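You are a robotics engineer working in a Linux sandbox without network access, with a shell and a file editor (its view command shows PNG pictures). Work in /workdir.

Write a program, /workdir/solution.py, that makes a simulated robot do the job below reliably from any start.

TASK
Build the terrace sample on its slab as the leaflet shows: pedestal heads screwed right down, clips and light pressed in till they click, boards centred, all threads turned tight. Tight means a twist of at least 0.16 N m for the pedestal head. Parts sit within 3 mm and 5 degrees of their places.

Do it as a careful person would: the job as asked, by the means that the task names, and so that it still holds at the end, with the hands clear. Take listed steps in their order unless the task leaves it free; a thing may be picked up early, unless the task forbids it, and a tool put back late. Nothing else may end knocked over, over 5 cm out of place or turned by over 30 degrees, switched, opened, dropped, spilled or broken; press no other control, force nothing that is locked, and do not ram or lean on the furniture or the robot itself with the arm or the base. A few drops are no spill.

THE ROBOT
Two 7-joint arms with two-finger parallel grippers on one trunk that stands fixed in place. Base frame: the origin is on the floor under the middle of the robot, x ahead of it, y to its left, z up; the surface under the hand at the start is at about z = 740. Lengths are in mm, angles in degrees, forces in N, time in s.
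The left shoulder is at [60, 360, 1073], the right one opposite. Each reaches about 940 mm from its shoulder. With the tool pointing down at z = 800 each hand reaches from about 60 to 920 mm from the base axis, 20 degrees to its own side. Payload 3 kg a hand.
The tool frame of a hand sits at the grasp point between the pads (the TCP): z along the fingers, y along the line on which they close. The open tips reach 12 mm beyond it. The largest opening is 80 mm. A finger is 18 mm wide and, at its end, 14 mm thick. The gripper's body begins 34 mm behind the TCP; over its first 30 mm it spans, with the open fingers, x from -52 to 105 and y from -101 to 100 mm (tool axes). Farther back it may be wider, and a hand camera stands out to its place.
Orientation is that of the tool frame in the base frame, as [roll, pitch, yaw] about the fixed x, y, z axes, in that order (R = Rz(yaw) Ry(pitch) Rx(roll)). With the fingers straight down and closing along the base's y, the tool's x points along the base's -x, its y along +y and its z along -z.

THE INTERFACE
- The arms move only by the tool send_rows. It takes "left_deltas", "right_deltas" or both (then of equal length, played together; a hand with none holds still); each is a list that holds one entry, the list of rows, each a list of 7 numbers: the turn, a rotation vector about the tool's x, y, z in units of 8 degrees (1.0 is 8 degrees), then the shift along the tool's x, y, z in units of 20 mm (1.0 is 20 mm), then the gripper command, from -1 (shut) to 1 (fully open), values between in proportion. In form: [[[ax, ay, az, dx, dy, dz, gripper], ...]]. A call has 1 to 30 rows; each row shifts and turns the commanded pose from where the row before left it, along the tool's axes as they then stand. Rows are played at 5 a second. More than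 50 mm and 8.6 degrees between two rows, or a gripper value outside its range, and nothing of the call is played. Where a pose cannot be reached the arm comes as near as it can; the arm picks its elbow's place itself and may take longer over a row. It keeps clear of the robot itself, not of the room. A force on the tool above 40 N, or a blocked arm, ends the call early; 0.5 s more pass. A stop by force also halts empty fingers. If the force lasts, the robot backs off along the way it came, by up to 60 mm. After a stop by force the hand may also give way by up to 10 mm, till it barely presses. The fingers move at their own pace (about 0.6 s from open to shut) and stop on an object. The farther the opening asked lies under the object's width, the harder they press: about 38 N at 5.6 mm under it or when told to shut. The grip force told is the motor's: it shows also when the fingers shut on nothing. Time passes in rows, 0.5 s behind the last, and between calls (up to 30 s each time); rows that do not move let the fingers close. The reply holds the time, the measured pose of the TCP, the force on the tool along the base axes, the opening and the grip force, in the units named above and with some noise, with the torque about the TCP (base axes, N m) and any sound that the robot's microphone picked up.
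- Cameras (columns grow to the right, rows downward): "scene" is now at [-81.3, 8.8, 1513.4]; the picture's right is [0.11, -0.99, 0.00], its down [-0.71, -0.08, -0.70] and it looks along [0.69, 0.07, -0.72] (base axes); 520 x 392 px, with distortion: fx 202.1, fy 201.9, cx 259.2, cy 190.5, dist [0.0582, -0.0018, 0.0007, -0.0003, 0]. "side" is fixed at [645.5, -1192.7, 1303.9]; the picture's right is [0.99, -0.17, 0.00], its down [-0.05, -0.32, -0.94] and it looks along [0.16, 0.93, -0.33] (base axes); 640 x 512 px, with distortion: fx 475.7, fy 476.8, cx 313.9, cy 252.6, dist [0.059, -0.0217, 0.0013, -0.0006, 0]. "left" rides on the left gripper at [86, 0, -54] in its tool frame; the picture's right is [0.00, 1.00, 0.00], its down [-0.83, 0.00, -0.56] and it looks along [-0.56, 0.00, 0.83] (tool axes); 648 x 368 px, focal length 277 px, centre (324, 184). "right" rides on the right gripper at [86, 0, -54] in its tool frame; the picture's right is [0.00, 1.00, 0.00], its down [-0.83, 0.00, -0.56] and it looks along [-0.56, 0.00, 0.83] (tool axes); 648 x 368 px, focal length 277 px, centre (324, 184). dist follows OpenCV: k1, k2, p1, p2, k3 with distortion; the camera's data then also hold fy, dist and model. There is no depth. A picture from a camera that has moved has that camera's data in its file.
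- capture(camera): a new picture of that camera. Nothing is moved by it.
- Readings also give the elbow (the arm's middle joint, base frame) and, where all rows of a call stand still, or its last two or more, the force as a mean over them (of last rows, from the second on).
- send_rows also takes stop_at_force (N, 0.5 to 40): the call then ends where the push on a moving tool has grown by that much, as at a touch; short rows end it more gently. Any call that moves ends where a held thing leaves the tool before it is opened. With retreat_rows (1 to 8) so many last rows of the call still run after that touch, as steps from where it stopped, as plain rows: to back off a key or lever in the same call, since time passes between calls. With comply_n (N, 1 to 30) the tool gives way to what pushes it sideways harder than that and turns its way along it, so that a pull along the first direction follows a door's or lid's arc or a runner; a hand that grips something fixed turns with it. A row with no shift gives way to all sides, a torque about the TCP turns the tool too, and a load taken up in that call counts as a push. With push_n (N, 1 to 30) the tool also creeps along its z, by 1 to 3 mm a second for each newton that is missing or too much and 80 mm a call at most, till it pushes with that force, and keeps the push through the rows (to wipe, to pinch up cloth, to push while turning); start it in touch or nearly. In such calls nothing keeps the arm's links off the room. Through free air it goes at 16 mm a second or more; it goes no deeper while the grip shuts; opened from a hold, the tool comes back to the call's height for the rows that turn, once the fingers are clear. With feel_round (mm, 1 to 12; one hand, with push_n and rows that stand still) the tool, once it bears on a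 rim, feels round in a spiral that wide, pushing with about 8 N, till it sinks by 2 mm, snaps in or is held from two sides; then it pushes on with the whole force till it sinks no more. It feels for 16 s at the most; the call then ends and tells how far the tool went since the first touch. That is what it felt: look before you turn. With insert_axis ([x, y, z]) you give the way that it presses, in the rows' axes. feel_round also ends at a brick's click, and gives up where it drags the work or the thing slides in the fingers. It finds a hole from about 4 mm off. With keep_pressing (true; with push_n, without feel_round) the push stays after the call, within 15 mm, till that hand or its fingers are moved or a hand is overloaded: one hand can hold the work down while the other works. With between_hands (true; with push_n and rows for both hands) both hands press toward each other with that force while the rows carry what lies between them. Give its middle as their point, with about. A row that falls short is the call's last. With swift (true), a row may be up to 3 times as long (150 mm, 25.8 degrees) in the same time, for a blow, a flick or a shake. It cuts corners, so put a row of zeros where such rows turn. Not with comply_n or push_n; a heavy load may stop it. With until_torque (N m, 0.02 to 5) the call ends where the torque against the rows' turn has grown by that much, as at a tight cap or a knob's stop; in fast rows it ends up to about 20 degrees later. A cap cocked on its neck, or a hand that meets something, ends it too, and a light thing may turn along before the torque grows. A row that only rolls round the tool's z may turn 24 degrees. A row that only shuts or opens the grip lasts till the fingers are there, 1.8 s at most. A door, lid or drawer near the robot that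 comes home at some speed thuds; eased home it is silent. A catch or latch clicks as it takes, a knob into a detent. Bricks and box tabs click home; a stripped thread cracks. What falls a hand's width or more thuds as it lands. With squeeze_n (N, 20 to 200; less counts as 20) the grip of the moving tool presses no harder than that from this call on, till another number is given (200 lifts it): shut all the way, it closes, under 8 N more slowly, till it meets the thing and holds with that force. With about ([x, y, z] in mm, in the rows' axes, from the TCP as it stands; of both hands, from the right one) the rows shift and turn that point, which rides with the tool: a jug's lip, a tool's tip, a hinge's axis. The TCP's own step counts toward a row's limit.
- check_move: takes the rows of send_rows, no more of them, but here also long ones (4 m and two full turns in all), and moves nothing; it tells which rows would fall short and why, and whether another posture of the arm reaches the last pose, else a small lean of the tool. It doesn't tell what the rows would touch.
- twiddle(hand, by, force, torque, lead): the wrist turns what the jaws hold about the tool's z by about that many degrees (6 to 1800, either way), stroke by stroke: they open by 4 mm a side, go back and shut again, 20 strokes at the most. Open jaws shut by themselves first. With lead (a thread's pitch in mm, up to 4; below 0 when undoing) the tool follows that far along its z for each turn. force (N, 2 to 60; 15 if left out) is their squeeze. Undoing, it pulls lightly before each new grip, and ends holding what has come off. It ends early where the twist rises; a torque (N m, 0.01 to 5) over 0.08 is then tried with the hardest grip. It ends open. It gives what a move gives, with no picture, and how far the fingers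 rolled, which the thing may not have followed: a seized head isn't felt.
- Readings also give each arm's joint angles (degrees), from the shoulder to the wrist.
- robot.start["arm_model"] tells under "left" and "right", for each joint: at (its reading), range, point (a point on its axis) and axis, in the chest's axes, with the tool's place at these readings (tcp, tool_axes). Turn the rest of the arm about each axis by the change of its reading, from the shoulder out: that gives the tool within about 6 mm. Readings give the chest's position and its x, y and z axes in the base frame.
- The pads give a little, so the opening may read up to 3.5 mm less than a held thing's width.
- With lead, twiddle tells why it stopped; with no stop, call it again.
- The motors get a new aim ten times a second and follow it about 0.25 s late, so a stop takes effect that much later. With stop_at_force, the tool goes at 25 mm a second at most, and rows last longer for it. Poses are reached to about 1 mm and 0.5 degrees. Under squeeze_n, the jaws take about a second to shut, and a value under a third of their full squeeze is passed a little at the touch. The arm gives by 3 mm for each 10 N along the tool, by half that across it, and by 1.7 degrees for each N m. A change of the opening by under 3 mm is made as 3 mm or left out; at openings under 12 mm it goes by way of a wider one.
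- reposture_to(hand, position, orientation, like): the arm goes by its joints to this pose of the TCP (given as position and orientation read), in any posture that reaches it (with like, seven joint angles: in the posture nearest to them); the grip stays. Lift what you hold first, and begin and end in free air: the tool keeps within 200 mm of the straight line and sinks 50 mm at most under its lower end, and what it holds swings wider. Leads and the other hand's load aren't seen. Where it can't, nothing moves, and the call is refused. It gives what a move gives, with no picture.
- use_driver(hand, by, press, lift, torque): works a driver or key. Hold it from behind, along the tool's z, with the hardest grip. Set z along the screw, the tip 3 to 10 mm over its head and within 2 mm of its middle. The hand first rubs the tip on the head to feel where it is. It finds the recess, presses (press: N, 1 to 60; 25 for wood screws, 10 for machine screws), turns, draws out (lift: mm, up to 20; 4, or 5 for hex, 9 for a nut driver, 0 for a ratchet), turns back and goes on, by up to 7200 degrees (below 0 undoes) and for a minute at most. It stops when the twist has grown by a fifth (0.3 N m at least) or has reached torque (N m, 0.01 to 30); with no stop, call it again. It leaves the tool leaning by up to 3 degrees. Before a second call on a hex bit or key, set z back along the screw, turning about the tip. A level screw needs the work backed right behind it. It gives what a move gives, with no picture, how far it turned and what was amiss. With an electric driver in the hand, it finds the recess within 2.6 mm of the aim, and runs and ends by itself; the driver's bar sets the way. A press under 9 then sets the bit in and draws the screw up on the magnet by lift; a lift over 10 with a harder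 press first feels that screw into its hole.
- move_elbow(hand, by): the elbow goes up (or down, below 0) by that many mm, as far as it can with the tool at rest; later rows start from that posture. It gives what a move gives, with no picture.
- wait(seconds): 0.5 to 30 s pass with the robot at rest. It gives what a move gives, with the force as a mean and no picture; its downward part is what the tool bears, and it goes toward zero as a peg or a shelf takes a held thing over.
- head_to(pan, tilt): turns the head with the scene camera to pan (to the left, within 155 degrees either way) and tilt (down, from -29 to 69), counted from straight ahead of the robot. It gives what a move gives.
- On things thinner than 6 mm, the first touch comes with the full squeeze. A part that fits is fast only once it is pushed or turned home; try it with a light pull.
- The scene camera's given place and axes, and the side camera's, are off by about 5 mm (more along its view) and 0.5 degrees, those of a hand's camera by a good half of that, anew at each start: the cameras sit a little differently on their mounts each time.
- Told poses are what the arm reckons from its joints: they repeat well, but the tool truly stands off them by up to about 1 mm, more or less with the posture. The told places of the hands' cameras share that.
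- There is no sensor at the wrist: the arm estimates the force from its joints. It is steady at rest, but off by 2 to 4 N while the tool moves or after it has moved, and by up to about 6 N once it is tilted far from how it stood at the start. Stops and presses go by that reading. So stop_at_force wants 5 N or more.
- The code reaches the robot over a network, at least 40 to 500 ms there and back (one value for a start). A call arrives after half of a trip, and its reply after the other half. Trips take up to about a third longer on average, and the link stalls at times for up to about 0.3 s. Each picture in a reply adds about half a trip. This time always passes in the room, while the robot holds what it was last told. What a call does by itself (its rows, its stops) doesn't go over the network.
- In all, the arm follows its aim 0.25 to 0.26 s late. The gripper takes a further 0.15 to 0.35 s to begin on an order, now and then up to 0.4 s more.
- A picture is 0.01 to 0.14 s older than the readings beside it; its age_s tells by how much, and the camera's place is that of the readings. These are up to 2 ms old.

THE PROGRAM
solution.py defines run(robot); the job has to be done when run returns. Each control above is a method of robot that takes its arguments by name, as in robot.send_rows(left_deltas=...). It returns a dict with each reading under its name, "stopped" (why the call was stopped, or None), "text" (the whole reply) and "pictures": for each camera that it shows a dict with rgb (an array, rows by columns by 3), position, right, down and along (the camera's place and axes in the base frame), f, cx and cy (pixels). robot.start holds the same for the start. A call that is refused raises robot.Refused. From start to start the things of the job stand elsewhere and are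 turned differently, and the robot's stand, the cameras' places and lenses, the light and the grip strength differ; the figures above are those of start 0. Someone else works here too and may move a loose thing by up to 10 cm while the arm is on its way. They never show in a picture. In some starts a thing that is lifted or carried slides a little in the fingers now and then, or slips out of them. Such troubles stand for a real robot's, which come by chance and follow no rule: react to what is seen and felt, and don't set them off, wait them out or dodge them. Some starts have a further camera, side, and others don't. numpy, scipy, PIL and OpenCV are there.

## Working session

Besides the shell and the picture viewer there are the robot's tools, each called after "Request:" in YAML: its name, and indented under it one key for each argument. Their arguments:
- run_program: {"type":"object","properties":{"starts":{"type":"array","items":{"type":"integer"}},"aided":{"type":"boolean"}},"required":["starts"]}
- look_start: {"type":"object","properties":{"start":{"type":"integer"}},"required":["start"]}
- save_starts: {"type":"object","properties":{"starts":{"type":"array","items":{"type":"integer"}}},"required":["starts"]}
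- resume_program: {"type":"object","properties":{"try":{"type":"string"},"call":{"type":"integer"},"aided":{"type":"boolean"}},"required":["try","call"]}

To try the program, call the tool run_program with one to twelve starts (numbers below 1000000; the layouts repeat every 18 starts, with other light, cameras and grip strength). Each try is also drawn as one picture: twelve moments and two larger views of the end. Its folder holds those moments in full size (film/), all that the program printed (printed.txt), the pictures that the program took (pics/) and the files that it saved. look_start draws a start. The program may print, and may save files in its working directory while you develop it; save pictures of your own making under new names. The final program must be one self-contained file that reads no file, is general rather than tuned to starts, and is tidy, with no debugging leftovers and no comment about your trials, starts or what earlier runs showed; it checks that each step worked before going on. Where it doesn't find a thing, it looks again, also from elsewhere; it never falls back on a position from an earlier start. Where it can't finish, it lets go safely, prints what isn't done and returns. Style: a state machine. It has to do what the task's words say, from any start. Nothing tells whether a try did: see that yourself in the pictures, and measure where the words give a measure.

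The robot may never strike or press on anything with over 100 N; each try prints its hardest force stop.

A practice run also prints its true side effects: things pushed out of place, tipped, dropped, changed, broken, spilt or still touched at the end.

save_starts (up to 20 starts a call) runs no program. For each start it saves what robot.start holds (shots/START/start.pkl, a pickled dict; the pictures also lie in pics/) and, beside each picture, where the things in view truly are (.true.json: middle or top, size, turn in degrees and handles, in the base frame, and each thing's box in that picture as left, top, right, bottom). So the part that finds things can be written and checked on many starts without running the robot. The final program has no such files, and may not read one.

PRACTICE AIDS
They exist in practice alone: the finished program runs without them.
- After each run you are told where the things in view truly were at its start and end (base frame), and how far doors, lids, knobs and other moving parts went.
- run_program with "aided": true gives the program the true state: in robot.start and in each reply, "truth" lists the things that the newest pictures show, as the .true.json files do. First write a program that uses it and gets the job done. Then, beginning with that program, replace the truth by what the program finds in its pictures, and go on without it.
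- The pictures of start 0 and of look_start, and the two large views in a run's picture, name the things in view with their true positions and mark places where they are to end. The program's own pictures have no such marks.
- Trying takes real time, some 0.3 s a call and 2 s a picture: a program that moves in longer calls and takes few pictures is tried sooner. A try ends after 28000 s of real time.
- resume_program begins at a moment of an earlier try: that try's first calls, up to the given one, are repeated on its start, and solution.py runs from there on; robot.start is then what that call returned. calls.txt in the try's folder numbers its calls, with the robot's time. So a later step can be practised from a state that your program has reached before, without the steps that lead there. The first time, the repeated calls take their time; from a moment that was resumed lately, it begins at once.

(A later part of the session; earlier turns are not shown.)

```bash
cd /workdir && cat dev/p5_world.py && cat dev/p1_geometry.py
```

```text
# ---------------------------------------------------------------- what is where

class World:
    """The slab, the parts seen so far and the room between them."""

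    def __init__(self):
        self.slab = self.slab_home = None
        self.parts = []
        self.table = TABLE_Z

    def loose(self, *kinds):
        return [part for part in self.parts if part.kind in kinds and part.bearer is None]

    @property
    def mounted(self):
        return [part for part in self.parts if part.bearer is self.slab]

    def obstacles(self, *but):
        """Points on all things that are not in a hand."""
        return np.vstack([np.zeros((0, 3))] + [part.skin for part in self.parts
                                               if part not in but and not isinstance(part.bearer, Arm)])

    def room(self, tool, opening, obstacles):
        """The least distance between the gripper and anything that it could meet on its way down to that pose."""
        boxes = gripper_boxes(opening)
        lowest = lowest_point(tool, opening)
        if lowest < self.table + 0.9 or self.meets_leaflet(tool, boxes):
            return -math.inf
        near = obstacles[(obstacles[:, 2] > lowest - 0.9) & (np.hypot(*(obstacles - tool[:3, 3])[:, :2].T) < 170)]
        points = apply(inverse(tool), near)[:, None]
        outside = np.maximum(boxes[..., 0] - points, points - boxes[..., 1])
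        return float((np.linalg.norm(np.maximum(outside, 0), axis=2) + np.minimum(outside.max(2), 0)).min(initial=100))

    def meets_leaflet(self, tool, boxes):
        """Whether the gripper is in the space of the leaflet, which leans back behind the place where the slab stood."""
        if self.slab_home is None:
            return False
        corners = apply(tool, [corner for box in boxes[-5:] for corner in itertools.product(*box)])
        x, y, z = (corners - self.slab_home[:3, 3]).T
        return bool(((x > 165 + 0.58 * z) & (abs(y) < 225)).any())

    def ceiling(self, start, goal):
        """The height of the tallest thing that a hand passes between two points."""
        points, way = self.obstacles(), (goal - start)[:2]
        along = np.clip((points - start)[:, :2] @ way / max(way @ way, 1e-6), 0, 1)
        near = np.linalg.norm((points - start)[:, :2] - along[:, None] * way, axis=1) < 140
        return points[near, 2].max(initial=self.table + HEAD.size[2])

    def track(self, shot):
        """Bring the slab's pose up to date from a picture, without the boards, which slide. Tells if it was seen."""
        riders = [part for part in self.mounted if part.kind not in (BOARD, DRILLED, LIGHT)]
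        self.slab.pose = shift(z=self.table - self.slab.at[2]) @ self.slab.pose
        result = fit([shot], self.slab, self.parts, (4, 4, 0.6, 0, 0, 1.2), 8, riders)
        if not result.good:
            for place in spot(shot, SLAB, self.table)[:2]:
                before, self.slab.pose = self.slab.pose, place
                result = fit([shot], self.slab, self.parts, (6, 6, 0.6, 0, 0, 2), 10, riders)
                self.slab.pose = before
                if result.good and result.count > 60:
                    break
            else:
                return False
        self.slab.pose = result.pose
        return True

    def refit(self, shot, part, reach=8):
        """Fit a part that lies flat. A joist's holes repeat, so it is tried at several places along its length."""
        slack = (5, 5, 0.2, 0, 0, 2.5 if part.kind.period else 0)
        tries = [Part(part.kind, part.pose @ shift(x)) for x in ((0, -7, 7, -14, 14) if part.kind is JOIST else (0,))]
        others = [other for other in self.parts if other is not part]
        return max((fit([shot], trial, others, slack, reach) for trial in tries), key=lambda result: result.score)

    def refine(self, shot, part):
        """Take up the play that a mounted joist or board has on its guides."""
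        if part.kind.period:
            riders = [other for other in self.mounted if other.kind.clicks and part.kind in (JOIST, DRILLED)
                      and abs(other.at[2] - part.at[2] - part.kind.size[2]) < 3 and part.covers(other.at)]
            result = fit([shot], part, self.parts, (0.7 if part.kind is JOIST else 2, 0.7, 0, 0, 0, 0.4), 5, riders)
            if result.good:
                change = result.pose @ inverse(part.pose)
                for member in (part, *riders):
                    member.pose = change @ member.pose

    def find_over(self, shot, part, place):
        """Fit a part at its place, or else as far over it as it may have come to rest."""
        others = [other for other in self.parts if other is not part]
        slack = (5 if part.kind in (BOARD, DRILLED) else 2, 2, 0.4, 0, 0, 1.5 if part.kind.period else 0)
        results = []
        for rise in np.arange(0, part.kind.entry + 1, 3):
            results.append(fit([shot], Part(part.kind, shift(z=rise) @ place), others, slack, 10))
            if results[-1].good and norm(misplacement(part.kind, shift(z=rise) @ place, results[-1].pose)) < 2.2:
                return results[-1]
        return max(results, key=lambda result: result.score)

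    def fit_in_hand(self, shot, part):
        """Where a held part is: as it was grasped, unless the picture shows that it has slid or rolled in the fingers."""
        others = [other for other in self.parts if other is not part]
        rolls, slack = [0], (0.7, 0.4, 1.2, 0.3, 0.5, 0)
        if part.kind is JOIST:
            roll = rotation_vector((part.local @ pose(axes=DOWN))[:3, :3])[0]
            rolls, slack = [0, 0.4 * roll, 0.8 * roll], (1.5, 1.5, 2, 5, 2, 0.7)
        elif part.kind.period:
            slack = (0.5, 0.5, 1.5, 1, 2, 0.5)
        best = None
        for slide in (0, 3, 6, 9, 12):
            for roll in rolls:
                place = shift(z=-slide) @ part.pose @ shift(z=17) @ spin("x", roll) @ shift(z=-17)
                result = fit([shot], Part(part.kind, place), others, slack, 14)
                if best is None or result.share > best.share + 0.03:
                    best = result
            if best.share > 0.8:
                break
        return best.pose if best.share > 0.45 else part.pose

    def review(self, shot, parts):
        """Bring loose parts up to date from a picture, and forget those that should show in it but don't."""
        for part in (part for part in parts if not part.fallen):
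            result = self.refit(shot, part)
            if result.good:
                part.pose = result.pose
            elif result.expected >= 20 and result.share < 0.35:
                self.parts.remove(part)

    def board_kind(self, shot, board):
        return DRILLED if fit([shot], Part(BORE, board.pose), [], (2, 2, 0, 0, 0, 0), 3).share > 0.6 else BOARD

    def settle(self, shot, kind, place):
        """Where a thing spotted on the table truly is, if the line of sight meets the slab or the holder first."""
        top = place[:3, 3] + UP * max(solid.top for solid in kind.solids if solid.mark)
        ray = shot.camera[:3, 3] - top
        for base in self.loose(SLAB, HOLDER):
            raised = place[:3, 3] + ray / ray[2] * (SLAB_TOP if base.kind is SLAB else HOLDER_TOP)
            if base.covers(raised):
                return pose(raised, place[:3, :3])
        return place

    def scan(self, shot, *kinds):
        """Add the upright parts of these kinds that a picture shows."""
        for kind in dict.fromkeys(BOARD if kind is DRILLED else kind for kind in kinds):
            trials = [Part(kind, self.settle(shot, kind, place)) for place in spot(shot, kind, self.table)]
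            results = [self.refit(shot, trial, 10 if kind is BOARD else 7) for trial in trials]
            for result in sorted((result for result in results if result.convincing), key=lambda result: -result.score):
                part, points = Part(kind, result.pose), self.obstacles()
                taken = part.covers(points[points[:, 2] > part.at[2] + 3], -3).any()
                if not taken and not (kind.clicks and part.at[2] < self.table + 5):
                    part.kind = self.board_kind(shot, part) if kind is BOARD else kind
                    self.parts.append(part)

    def guesses(self, shots, part, reach):
        """How a part that isn't among the known ones may lie, near where it is thought to be."""
        if len(shots) < 2:
            return []
        maps = [evidence(shot, part.kind.colour, self.parts, self.table) for shot in shots]
        places = guess_poses(shots, maps, part.kind, np.append(part.middle[:2], self.table), reach)
        return [Part(part.kind, place) for place in places]

    def stray(self, shots, part):
        """The pose of such a part from close pictures, or None if it isn't there."""
        kind = part.kind
        slack = (4, 4, 4, 8, 8, 3 if kind.period else 0)
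        guesses = self.guesses(shots, part, 70)[:20 if kind.period else 60]
        results = [fit(shots, guess, self.parts, slack, 7) for guess in guesses]
        results = [result for result in results if Part(kind, result.pose).skin[:, 2].min() > self.table - 4]
        if not results:
            return None
        place = max(results, key=Fit.support).pose
        shifts = (0, -7, 7, -14, 14, -22, 22) if kind.period else (0,)
        result = max((fit(shots, Part(kind, place @ shift(x)), self.parts, slack, 7) for x in shifts), key=Fit.support)
        if not result.convincing:
            return None
        x, _, z, at = result.pose[:3].T
        if tilt(result.pose) < 10:
            level = fit(shots, Part(kind, flat(*at, heading(x))), self.parts, (*slack[:3], 0, 0, slack[5]), 7)
            if level.score > result.score - 0.15:
                return level.pose
        return result.pose if kind.period else pose(at, turn("z", heading(z)) @ turn("y", tilt(result.pose)))


def misplacement(kind, place, actual):
    """How far a part is off its place, in that place's axes. Along a board it doesn't count: that is set later."""
    return (inverse(place) @ actual)[:3, 3] * (kind not in (BOARD, DRILLED), 1, 1)


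def lowest_point(tool, opening, boxes=slice(None)):
    return float(((gripper_boxes(opening)[boxes] * tool[2, :3, None]).min(2).sum(1)).min() + tool[2, 3])


@dataclass
class Plan:
    """Who takes which part how, and where it goes: to its seat, or to a resting place on the way."""
    cost: float
    arm: Arm
    part: Part
    hold: Hold
    turn: float
    resting_place: np.ndarray = None
    setbacks: int = 0       # how often it went wrong with the part in the hand
    fast: bool = False      # the part was felt to get tight or heard to click

    @property
    def tool(self):
        return self.part.pose @ spin("z", self.turn) @ self.hold.tool(self.part.kind.opening)

    def room(self, world, aside=0.0):
        return world.room(self.tool @ shift(y=aside), self.part.kind.opening, world.obstacles(self.part))

    def centred_tool(self, world):
        """The tool's pose for the grasp, shifted so that a finger in a narrow gap has like room on both sides."""
        spare = (self.part.kind.opening - self.part.kind.width) / 2
        aside = max((0, 0.8, -0.8, 1.6, -1.6), key=lambda aside: min(self.room(world, aside), spare - abs(aside)))
        return self.tool @ shift(y=aside)


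def best_turn(world, arm, kind, place, tool_on_part, obstacles, placing=False, leeway=0.0):
    """Of the turns that leave a part at that place as it is, the one that suits the hand: (cost, turn, rise).

    The rise is how far over its place the part has to be let go, as the fingers can't follow it down.
    """
    options = [(math.inf, 0.0, 0.0)]
    under = -lowest_point(tool_on_part, kind.opening, FINGER_BOXES)
    rises = {0, kind.drop, (under + 1.2) * (under > 0.5)} if placing else {0}
    floor = apply(place, kind.skin)[:, 2].min() + 0.7 - leeway / 2 if tilt(place) > 2.5 else -math.inf
    for angle in kind.turns:
        for rise in rises:
            tool = shift(z=rise) @ place @ spin("z", angle) @ tool_on_part
            if tilt(tool) < 180 - STEEPEST - leeway or lowest_point(tool, kind.opening, FINGER_BOXES) < floor:
                continue
            spare, swing = arm.spare_reach(tool), arm.swing(tool)
            if spare < -leeway or abs(swing) > WRIST_SWING - 12 + leeway:
                continue
            room = world.room(tool, kind.opening, obstacles)
            if room > -1 - leeway / 2:
                cost = 3 * max(0, 8 - room) + 0.5 * max(0, 15 - spare) + 0.04 * abs(swing - 25 * arm.sign) + rise
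                options.append((cost, angle, rise))
    return min(options)


def best_plan(world, arms, parts, goal):
    """The cheapest way to bring one of the parts to the goal with one hand, or None."""
    plans = []
    for part in parts:
        kind, obstacles = part.kind, world.obstacles(part)
        for arm in arms:
            for hold in sorted([*kind.holds, *kind.spare_holds * part.fallen], key=lambda hold: hold.cost):
                if plans and hold.cost > min(plan.cost for plan in plans):
                    break
                tool = hold.tool(kind.opening)
                taking, angle, _ = best_turn(world, arm, kind, part.pose, tool, obstacles)
                if taking < math.inf:
                    placing = best_turn(world, arm, kind, goal, tool, obstacles, placing=True)[0]
                    penalty = 15 * (len(part.misses) + part.misses.count(hold))
                    if placing < math.inf:
                        plans.append(Plan(hold.cost + taking + placing + penalty, arm, part, hold, angle))
    return min(plans, key=lambda plan: plan.cost, default=None)
"""Builds the terrace sample on its slab: heads, pads, joists, clips, boards and light, in the leaflet's order.

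The hand cameras find each thing by its colour and fit its outline. The state machine (Job, at the end of the file) takes
every part through SIGHT, GRASP, CARRY, LOWER, then SCREW or PRESS where it needs that, and CHECK. Whatever goes wrong leads
to RECOVER, from where the part is sought and taken anew.
"""
import itertools
import math
from collections import Counter
from dataclasses import dataclass
from enum import Enum, auto
from functools import cached_property

import cv2
import numpy as np
from scipy.spatial.transform import Rotation

# ---------------------------------------------------------------- poses (4 x 4 matrices; mm and degrees)

UP = np.array([0.0, 0.0, 1.0])
DOWN = np.diag([-1.0, 1.0, -1.0])      # fingers straight down, camera on the robot's side


def pose(p=(0, 0, 0), axes=None):
    T = np.eye(4)
    T[:3, 3] = p
    if axes is not None:
        T[:3, :3] = axes
    return T


def shift(x=0.0, y=0.0, z=0.0):
    return pose((x, y, z))


def turn(axis, degrees):
    """Rotation matrix about 'x', 'y', 'z' or a vector."""
    axis = np.eye(3)["xyz".index(axis)] if isinstance(axis, str) else unit(axis)
    return Rotation.from_rotvec(axis * degrees, degrees=True).as_matrix()


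def spin(axis, degrees):
    return pose(axes=turn(axis, degrees))


def twist(x):
    """The pose of a shift x[:3] and a rotation vector x[3:]."""
    return pose(x[:3], Rotation.from_rotvec(np.array(x[3:], float), degrees=True).as_matrix())


def rotation_vector(axes):
    return Rotation.from_matrix(axes).as_rotvec(degrees=True)


def inverse(T):
    return pose(-T[:3, :3].T @ T[:3, 3], T[:3, :3].T)


def apply(T, points):
    return np.asarray(points, float) @ T[:3, :3].T + T[:3, 3]


def norm(v):
    return float(np.linalg.norm(v))


def unit(v):
    return np.asarray(v, float) / max(norm(v), 1e-9)


def wrap(degrees, period=360.0):
    return (degrees + period / 2) % period - period / 2


def heading(v):
    return math.degrees(math.atan2(v[1], v[0]))


def tilt(T):
    """The angle between a part's own z and the vertical."""
    return math.degrees(math.acos(np.clip(T[2, 2], -1, 1)))


def flat(x, y, z, yaw=0.0):
    return pose((x, y, z), turn("z", yaw))
```

```bash
cd /workdir && cat dev/p2_parts.py && cat dev/w_log.py dev/build.py
```

```text
# ---------------------------------------------------------------- shapes (own frame: z up from the underside, x lengthwise)

@dataclass(frozen=True, eq=False)
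class Solid:
    """A convex piece, as points on its skin. Its outline is sought by its colour; with none it only hides things."""
    points: np.ndarray
    colour: str = None
    mark: bool = False      # its top face serves to spot the part

    @cached_property
    def top(self):
        return self.points[:, 2].max()


def lathe(colour, *profile, at=(0, 0), mark=False):
    """A round piece from (radius, height) pairs."""
    angles = np.linspace(0, 2 * np.pi, 40, endpoint=False)
    radius, top = profile[-1]
    rings = [np.column_stack([at[0] + r * np.cos(angles), at[1] + r * np.sin(angles), np.full(40, z)])
             for r, z in (*profile, (radius / 2, top))]
    return Solid(np.vstack(rings), colour, mark)


def block(colour, xs, ys, zs, mark=False):
    grids = [np.linspace(low, high, math.ceil(abs(high - low) / 6) + 1) for low, high in (xs, ys)]
    return Solid(np.stack(np.meshgrid(*grids, zs), -1).reshape(-1, 3), colour, mark)


@dataclass(frozen=True)
class Hold:
    """A way to hold a part: the fingertips' height over its underside, the tool's lean, and how little it is liked."""
    height: float
    roll: float = 0.0
    pitch: float = 0.0
    cost: float = 0.0
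    depth: float = 5.0      # how far the fingers reach past the part's upright axis

    @property
    def axes(self):
        return turn("x", self.roll) @ turn("y", self.pitch) @ DOWN

    def tool(self, opening):
        corners = [(x, y * (opening / 2 + FINGER), TIP) for x in (-9, 9) for y in (-1, 1)]
        lowest = (np.array(corners) @ self.axes.T)[:, 2].min()
        return pose((*((self.depth - TIP) * self.axes[:2, 2]), self.height - lowest), self.axes)


class CrossHold(Hold):
    """A hold for a round part that has fallen over. Its height is where the fingers cross the part's axis."""

    def tool(self, opening):
        return pose(self.height * UP + (self.depth - TIP) * self.axes[:, 2], self.axes)


def leaning(height, *pitches):
    return [Hold(height, 0, side * pitch, pitch) for pitch in pitches for side in ((1, -1) if pitch else (1,))]


def crosswise(height, depth, *pitches, rolls=(0,)):
    return [CrossHold(height, roll, side * pitch, pitch / 2 + abs(roll), depth)
            for pitch in pitches for roll in rolls for side in (1, -1)]


@dataclass(frozen=True, eq=False)
class Kind:
    name: str
    solids: list
    period: float           # the turn that maps it onto itself; 0 if it is round
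    width: float = 0.0      # between the jaws
    opening: float = 0.0    # of the jaws as they come down round it
    holds: list = ()
    entry: float = 0.0      # how far over its place it first meets what guides it
    rest: float = 0.0       # how far over its place it may come to rest by itself
    drop: float = 0.0       # from how high it may be let go where the fingers can't follow it down
    clicks: bool = False    # it has a stem that is pressed home
    proof: float = 0.5      # the share of its outline that a picture has to show for it to count as seen
    spare_holds: list = ()  # further holds, for when it has fallen over
    tilts: tuple = ()       # at which it can then be laid down to be taken anew

    @cached_property
    def skin(self):
        return np.vstack([solid.points for solid in self.solids])

    @cached_property
    def size(self):
        """Half its length, half its width, and its height."""
        return self.skin.max(0)

    @property
    def colour(self):
        return next(solid.colour for solid in self.solids if solid.mark)

    @property
    def turns(self):
        return np.arange(0, 360, self.period or 15)


FINGER = 14.5       # a fingertip's thickness
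TIP = 12.0          # how far the tips reach beyond the TCP
TABLE_Z = 740.0
TABLE_X = (500.0, 950.0)    # the part of the table that the hands can work on
SLAB_TOP, HOLDER_TOP = 15.0, 12.0
STUDS = [(88, 80), (88, -80), (-88, 80), (-88, -80)]
BOARD_SOLID = Solid(np.vstack([block(None, (-120, 120), (-width, width), zs).points
                               for width, zs in ((29, (0, 19.8)), (28, (20.8,)))]), "wood", mark=True)
BOARD_HOLDS = [Hold(8), Hold(13, cost=3), Hold(8, 0, 12, 15), Hold(8, 0, -12, 15)]

SLAB = Kind("slab", period=360, solids=[
    block(None, (-135, 135), (-135, 135), (0, SLAB_TOP)),
    block("green", (-128.5, -111.5), (-32.5, 32.5), (SLAB_TOP + 0.1,), mark=True),
    *(lathe("dark", (38, 15), (38, 19), at=at, mark=True) for at in STUDS),
    *(lathe("dark", (20.5, 19), (20.5, 37.5), at=at) for at in STUDS),
    *(lathe("yellow", (14, 38), (14, 51), (12, 53), at=at) for at in STUDS)])
HOLDER = Kind("holder", period=180, solids=[block("tan", (-101, 101), (-42.5, 42.5), (0, HOLDER_TOP), mark=True)])
HEAD = Kind("head", period=0, width=50, opening=62, holds=leaning(12, 0, 12, 24), entry=16, rest=12, proof=0.62, solids=[
    lathe("dark", (20.5, 0), (20.5, 19.5)),
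    lathe("dark", (25.8, 19.5), (25.8, 25.3), (24.8, 26.3), mark=True),
    lathe("dark", (4, 26.3), (4, 49), (1.5, 53))],
    spare_holds=crosswise(23, 5, 36, 48, 75, 105), tilts=(75,))
PAD = Kind("pad", period=0, width=39, opening=54, holds=leaning(1.5, 0, 10, 20), entry=27, rest=9, proof=0.75, solids=[
    lathe("red", (20.8, 0), (20.8, 8), mark=True)],
    spare_holds=crosswise(6, 5, 45))
JOIST = Kind("joist", period=180, width=36, opening=46, entry=19, rest=5, proof=0.62, solids=[
    block(None, (-102, 102), (-18, 18), (0, 24)),
    *(block("strip", (-101, 101), (11 * side, 16 * side), (24.1,), mark=True) for side in (-1, 1)),
    *(lathe("hole", (4.7, 24.1), at=(x, 0)) for x in (-88, -66, 0, 66, 88))],
    # Leaning across the joist gains reach and keeps the gripper's body off the leaflet behind it.
    holds=[Hold(10, cost=45)] + [Hold(height, side * roll, pitch, roll + abs(pitch))
                                 for roll, height in ((14, 2.2), (18, 1.2)) for side in (1, -1) for pitch in (0, 12, -12)])
CLIP = Kind("clip", period=0, width=17, opening=30, holds=leaning(2, 0, 12, 24), entry=8, rest=2, clicks=True, proof=0.8,
            solids=[lathe("blue", (2, -8), (4, -6), (4, -0.5)),
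                    lathe("blue", (8.9, 0), (8.9, 10), (7, 12), mark=True)],
            spare_holds=(crosswise(5.5, 1.5, 50) + crosswise(5, 5, 90) + crosswise(3, 1.5, 140)
                         + crosswise(3, 4, 70, 90, 110, rolls=(-60, -30, 30, 60, 90))),
            tilts=(90, 112))
BOARD = Kind("board", period=180, width=57.6, opening=63.5, holds=BOARD_HOLDS, entry=12, drop=9.5, solids=[BOARD_SOLID])
DRILLED = Kind("drilled board", period=180, width=57.6, opening=63.5, holds=BOARD_HOLDS, entry=12, drop=9.5, solids=[
    BOARD_SOLID, lathe("hole", (8.5, 20.9))])
BORE = Kind("bore", period=0, solids=DRILLED.solids[1:])
LIGHT = Kind("light", period=0, width=30.5, opening=45, holds=leaning(1.5, 0, 12, 24), entry=12, rest=2, clicks=True,
             solids=[lathe(None, (8, -12), (8, -0.5)),
                     lathe(None, (16.5, 0), (16.5, 8)),
                     lathe("steel", (16.5, 8), (14, 10.7)),
                     lathe("lens", (12.15, 10.8), mark=True)],
             spare_holds=crosswise(7, 5, 45) + crosswise(4, 5, 70) + crosswise(1, 1.5, 130), tilts=(55, 100))
TOUCH_POINT = Kind("touch point", period=0, solids=[], holds=leaning(2, 0, 15, 25, 35, 45))
LOOSE_KINDS = (HOLDER, HEAD, PAD, JOIST, BOARD, DRILLED, CLIP, LIGHT)
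FINGER_BOXES = slice(8)     # the fingers among the gripper's boxes


def gripper_boxes(opening):
    """The gripper in its tool frame, as (x, y, z) ranges; the fingers come first."""
    inner = opening / 2
    fingers = [((-10, 10), sorted((side * (inner + near), side * (inner + far))), zs) for side in (-1, 1)
               for near, far, zs in ((0, FINGER, (-5, TIP)), (3, 17.5, (-9, -5)), (4, 21, (-14, -9)), (7, 27, (-34, -14)))]
    body = [((-24, 24), (-102, 102), (-64, -34)), ((-34, 34), (-102, 102), (-120, -64)),
            ((-52, -22), (-17, 17), (-80, -42)), ((22, 108), (-10, 10), (-120, -62)), ((76, 108), (-16, 16), (-76, -41))]
    return np.array(fingers + body, float)


class Part:
    """A thing in the room. Its pose is kept relative to what bears it (the slab, a hand), if anything does."""

    def __init__(self, kind, place):
        self.kind, self.bearer, self.local = kind, None, place
        self.misses = []        # the holds with which it couldn't be taken or placed

    @property
    def pose(self):
        return self.local if self.bearer is None else self.bearer.pose @ self.local

    @pose.setter
    def pose(self, place):
        self.local = place if self.bearer is None else inverse(self.bearer.pose) @ place

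    @property
    def at(self):
        return self.pose[:3, 3]

    def pass_to(self, bearer):
        place = self.pose
        self.bearer = bearer
        self.pose = place

    @property
    def skin(self):
        return apply(self.pose, self.kind.skin)

    @property
    def middle(self):
        return apply(self.pose, (0, 0, self.kind.size[2] / 2))

    @property
    def fallen(self):
        return tilt(self.pose) > 2.5

    def covers(self, points, margin=0.0):
        """Which of the points lie straight over or under the part, if it is upright."""
        x, y = abs(apply(inverse(self.pose), points)[..., :2]).T
        length, width = self.kind.size[:2] + margin
        return (x < length) & (y < width) if self.kind.period else np.hypot(x, y) < length


@dataclass(eq=False)
class Seat:
    """A place of the sample, given relative to the slab or to the part in another seat."""
    kind: Kind
    local: np.ndarray
    on: "Seat" = None
    part: Part = None


def leaflet_steps():
    """The sample's seats in the leaflet's order. The middle board comes last, as its neighbours hinder the fingers."""
    heads = [Seat(HEAD, flat(x, y, 37.7)) for x, y in STUDS]
    pads = [Seat(PAD, shift(z=26.1), head) for head in heads]
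    joists = [Seat(JOIST, flat(0, y, 71.7)) for y in (80, -80)]
    clips = [Seat(CLIP, shift(x, 0, 24), joist) for joist in joists for x in (66, 0, -66)]
    boards = [Seat(kind, flat(x, 0, 95.7, 90)) for kind, x in ((BOARD, 66), (BOARD, -66), (DRILLED, 0))]
    return heads + pads + joists + clips + boards + [Seat(LIGHT, shift(z=20.8), boards[-1])]


# ================= dev wrapper =================
import sys, io, pickle, time, traceback, base64, zlib, os
np.set_printoptions(precision=1, suppress=True, linewidth=220)
KINDS = {k.name: k for k in (SLAB, BORE, *LOOSE_KINDS)}
TRUE_NAME = {'slab': 'pedestal slab', 'head': 'pedestal head', 'pad': 'joist pad', 'joist': 'aluminium joist', 'clip': 'board clip',
             'board': 'reeded teak', 'drilled board': 'drilled teak', 'light': 'light', 'holder': 'holder'}
DEV = dict(calls=0, truth=[], shots=0, state=None, job=None, rec=[])


class Spy:
    def __init__(self, robot):
        self._r = robot; self.start = robot.start; self.Refused = robot.Refused

    def send_rows(self, **k):
        DEV['calls'] += 1
        job = DEV['job']; key = job.seats.index(job.seat) if job and job.seat else None
        if DEV['state'] == 'CARRY' and DROPS.get(key):
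            side = next(n for n in k if n.endswith('deltas')); rows = k[side][0]; n = max(2, min(len(rows), round(DROPS[key].pop(0) * len(rows))))
            rows = [row[:6] + [min(1, job.plan.part.kind.opening / 40 - 0.9) if i >= n - 3 else row[6]] for i, row in enumerate(rows[:n])]
            r = self._r.send_rows(**{side: [rows]}); DEV['calls'] += 1
            r = self._r.send_rows(**{side: [[[0, 0, 0, 0, 0, 0, -1]] * 4]}); r['stopped'] = 'practice drop'
            print('    ! practice drop at', r[side[:-6] + 'position']); return r
        r = self._r.send_rows(**k)
        extra = [l[:110] for l in r['text'].split('\n') if not l.startswith(('left_', 'right_', 'chest', 'head p', 'clock', 'left joints', 'right joints', 'stops so far'))]
        for side in ('left', 'right'):
            if side + '_deltas' in k:
                LOG2.write(f"  {DEV['calls']} {DEV['state']} t{r['clock']} {side[0]} n{len(k[side+'_deltas'][0])} {r[side+'_position']} {r[side+'_orientation']} F{r[side+'_force']} Tz{r[side+'_wrist_torque'][2]} w{r[side+'_width']} J{[round(a) for a in r[side+'_joint angles']]} {extra or ''}\n")
        if extra and not all('asked' in e or 'snap' in e for e in extra): print('    !', DEV['calls'], extra)
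        return r

    def wait(self, **k):
        DEV['calls'] += 1
        return self._r.wait(**k)

    def capture(self, camera):
        DEV['calls'] += 1
        r = self._r.capture(camera=camera)
        DEV['truth'] = r.get('truth', [])
        job = DEV['job']; pic = dict(r['pictures'][camera]); pic['rgb'] = cv2.imencode('.png', pic['rgb'])[1].tobytes()
        arm = job.arms[camera == 'right']
        DEV['rec'].append(dict(call=DEV['calls'], state=DEV['state'], side=camera, pic=pic, truth=DEV['truth'], mount=arm.mount, width=arm.width, tool=arm.pose,
                               seat=job.seats.index(job.seat) if job.seat else None, table=job.world.table,
                               part=job.world.parts.index(job.plan.part) if job.plan and job.plan.part in job.world.parts else None,
                               parts=[(p.kind.name, p.pose, 'arm' if isinstance(p.bearer, Arm) else 'slab' if p.bearer else None) for p in job.world.parts]))
        return r


def versus(part):
    c = [t for t in DEV['truth'] if TRUE_NAME[part.kind.name] in t['name'] and ('holder' in t['name']) == (part.kind is HOLDER)]
    if not c: return f'{part.kind.name} {part.at} (no truth)'
    s = part.skin; mid = (s.max(0) + s.min(0)) / 2
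    t = min(c, key=lambda t: norm(t['centre'] - mid))
    yaw = f" dyaw {wrap(heading(part.pose[:, 0]) - t['yaw'], 90):.1f}" if part.kind.period else ''
    return f"{part.kind.name} {part.at} err {mid - t['centre']}{yaw} tilt {tilt(part.pose):.1f}/{t['tilt']}"


class Saver(pickle.Pickler):
    def persistent_id(self, o):
        if isinstance(o, Kind): return ('kind', o.name)
        if isinstance(o, Link): return ('link', '')
        if isinstance(o, Shot): return ('none', '')
        if isinstance(o, State): return ('state', o.name)
        if isinstance(o, type) and o.__name__ in ('Arm', 'World', 'Part', 'Seat', 'Plan', 'Hold', 'CrossHold'): return ('class', o.__name__)


def save_job(job):
    f = io.BytesIO(); Saver(f).dump({k: v for k, v in job.__dict__.items()}); return f.getvalue()


def load_job(job, data):
    class Loader(pickle.Unpickler):
        def persistent_load(self, pid):
            return {'kind': lambda n: KINDS[n], 'link': lambda n: job.link, 'none': lambda n: None, 'state': lambda n: State[n], 'class': lambda n: globals()[n]}[pid[0]](pid[1])
    job.__dict__.update(Loader(io.BytesIO(data)).load())


_fit = fit
def fit(shots, part, others, slack, *a, **k):
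    r = _fit(shots, part, others, slack, *a, **k)
    d = inverse(part.pose) @ r.pose
    LOG2.write(f"      fit {part.kind.name} at {part.at} moved {d[:3, 3]} {rotation_vector(d[:3, :3])} {r.count}/{r.expected}={r.share:.2f} L{r.lengthwise:.2f}\n")
    return r


def run(robot):
    global LOG2
    out = sys.stdout; sys.stdout = open('log.txt', 'w', buffering=1); LOG2 = open('log2.txt', 'w', buffering=1)
    saves = {}
    try:
        state = State.FIND_SLAB
        if RESUME:
            DEV['calls'], name, data = pickle.loads(zlib.decompress(base64.b64decode(RESUME)))
            job = Job.__new__(Job); job.lost = None; job.visits = Counter(); job.link = Link(Spy(robot)); load_job(job, data); job.world.slab_home = job.__dict__.get('slab_home', getattr(job.world, 'slab_home', None)); state = State[name]
        else:
            job = Job(Spy(robot))
        DEV['job'] = job
        while state is not State.DONE:
            DEV['state'] = state.name; c0 = time.process_time()
            saves[DEV['calls'], state.name] = save_job(job)
            if STOP(job, state): break
            LOG2.write(f'{state.name}\n'); n = DEV['calls']; shots = len(DEV['rec'])
            new = job.step(state)
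            line = f"[{n}] t{job.link.reading['clock']:.0f} {state.name}>{new.name} cpu{time.process_time() - c0:.1f}"
            p = job.plan
            if state is State.CHOOSE and p: line += f" seat{job.seats.index(job.seat)} {p.arm.side} {p.part.kind.name} {p.part.at} {p.hold} turn {p.turn} cost {p.cost:.0f} {f'RELAY {p.resting_place[:3, 3]} {tilt(p.resting_place):.0f}' if p.resting_place is not None else ''}"
            elif len(DEV['rec']) > shots:
                if state is State.FIND_FALLEN and job.lost: line += ' ' + versus(job.lost)
                elif p and state not in (State.SEARCH, State.DRAG): line += ' ' + versus(p.part)
                if p and p.arm.load: line += f' inhand {p.part.local[:3, 3]} {rotation_vector((p.part.local @ pose(axes=DOWN))[:3, :3])}'
                if job.world.slab and state is not State.SIGHT: line += ' | ' + versus(job.world.slab)
            if state in (State.LOWER, State.PRESS) and p and p.arm.load: line += f" off {p.part.at - job.goal[:3, 3]} F{p.arm.read('force')}"
            if state is State.GRASP: line += f' w{p.arm.width}'
            if state is State.CALIBRATE: line += ''.join(f' {a.side} {a.mount[:3, 3]} {np.round(rotation_vector(a.mount[:3, :3]) * 10)}' for a in job.arms)
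            if state in (State.SURVEY, State.SEARCH): line += ' ' + ' '.join(f'{q.kind.name}{np.int32(q.at)}' for q in job.world.parts if q.bearer is None)
            if state not in (State.RELEASE,): print(line)
            state = new
    except Exception:
        traceback.print_exc(file=sys.stdout)
    finally:
        sys.stdout.close(); sys.stdout = out; LOG2.close()
        pickle.dump(DEV['rec'], open('shots.pkl', 'wb')); pickle.dump(saves, open('saves.pkl', 'wb'))
        lines = open('log.txt').read().splitlines()
        print(len(lines), 'log lines; last:', lines[-1][:150]); print('\n'.join(l[:120] for l in lines if l[:1].isupper())[:600])
import os, sys, glob, pickle, zlib, base64
# build.py final | dev [STOP expression] | resume RUN CALL STATE [STOP expression]
src = ''.join(open(f).read() for f in sorted(glob.glob('/workdir/dev/p[0-9]_*.py')))
mode = sys.argv[1]; out = '/workdir/solution.py'
if mode != 'final':
    resume = None; rest = sys.argv[2:]
    if mode == 'resume':
        saves = pickle.load(open(f'/workdir/runs/{rest[0]}/saves.pkl', 'rb')); key = int(rest[1]), rest[2]
        resume = base64.b64encode(zlib.compress(pickle.dumps((*key, saves[key])))).decode(); rest = rest[3:]
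    src += open('/workdir/dev/w_log.py').read() + f'\nDROPS = {os.environ.get("DROPS", "{}")}\nRESUME = {resume!r}\nSTOP = lambda job, state: {rest[0] if rest else False}\n'
    if mode == 'mock': out = '/workdir/tmp/mock_solution.py'
open(out, 'w').write(src); print(out, len(src.splitlines()), 'lines')
```

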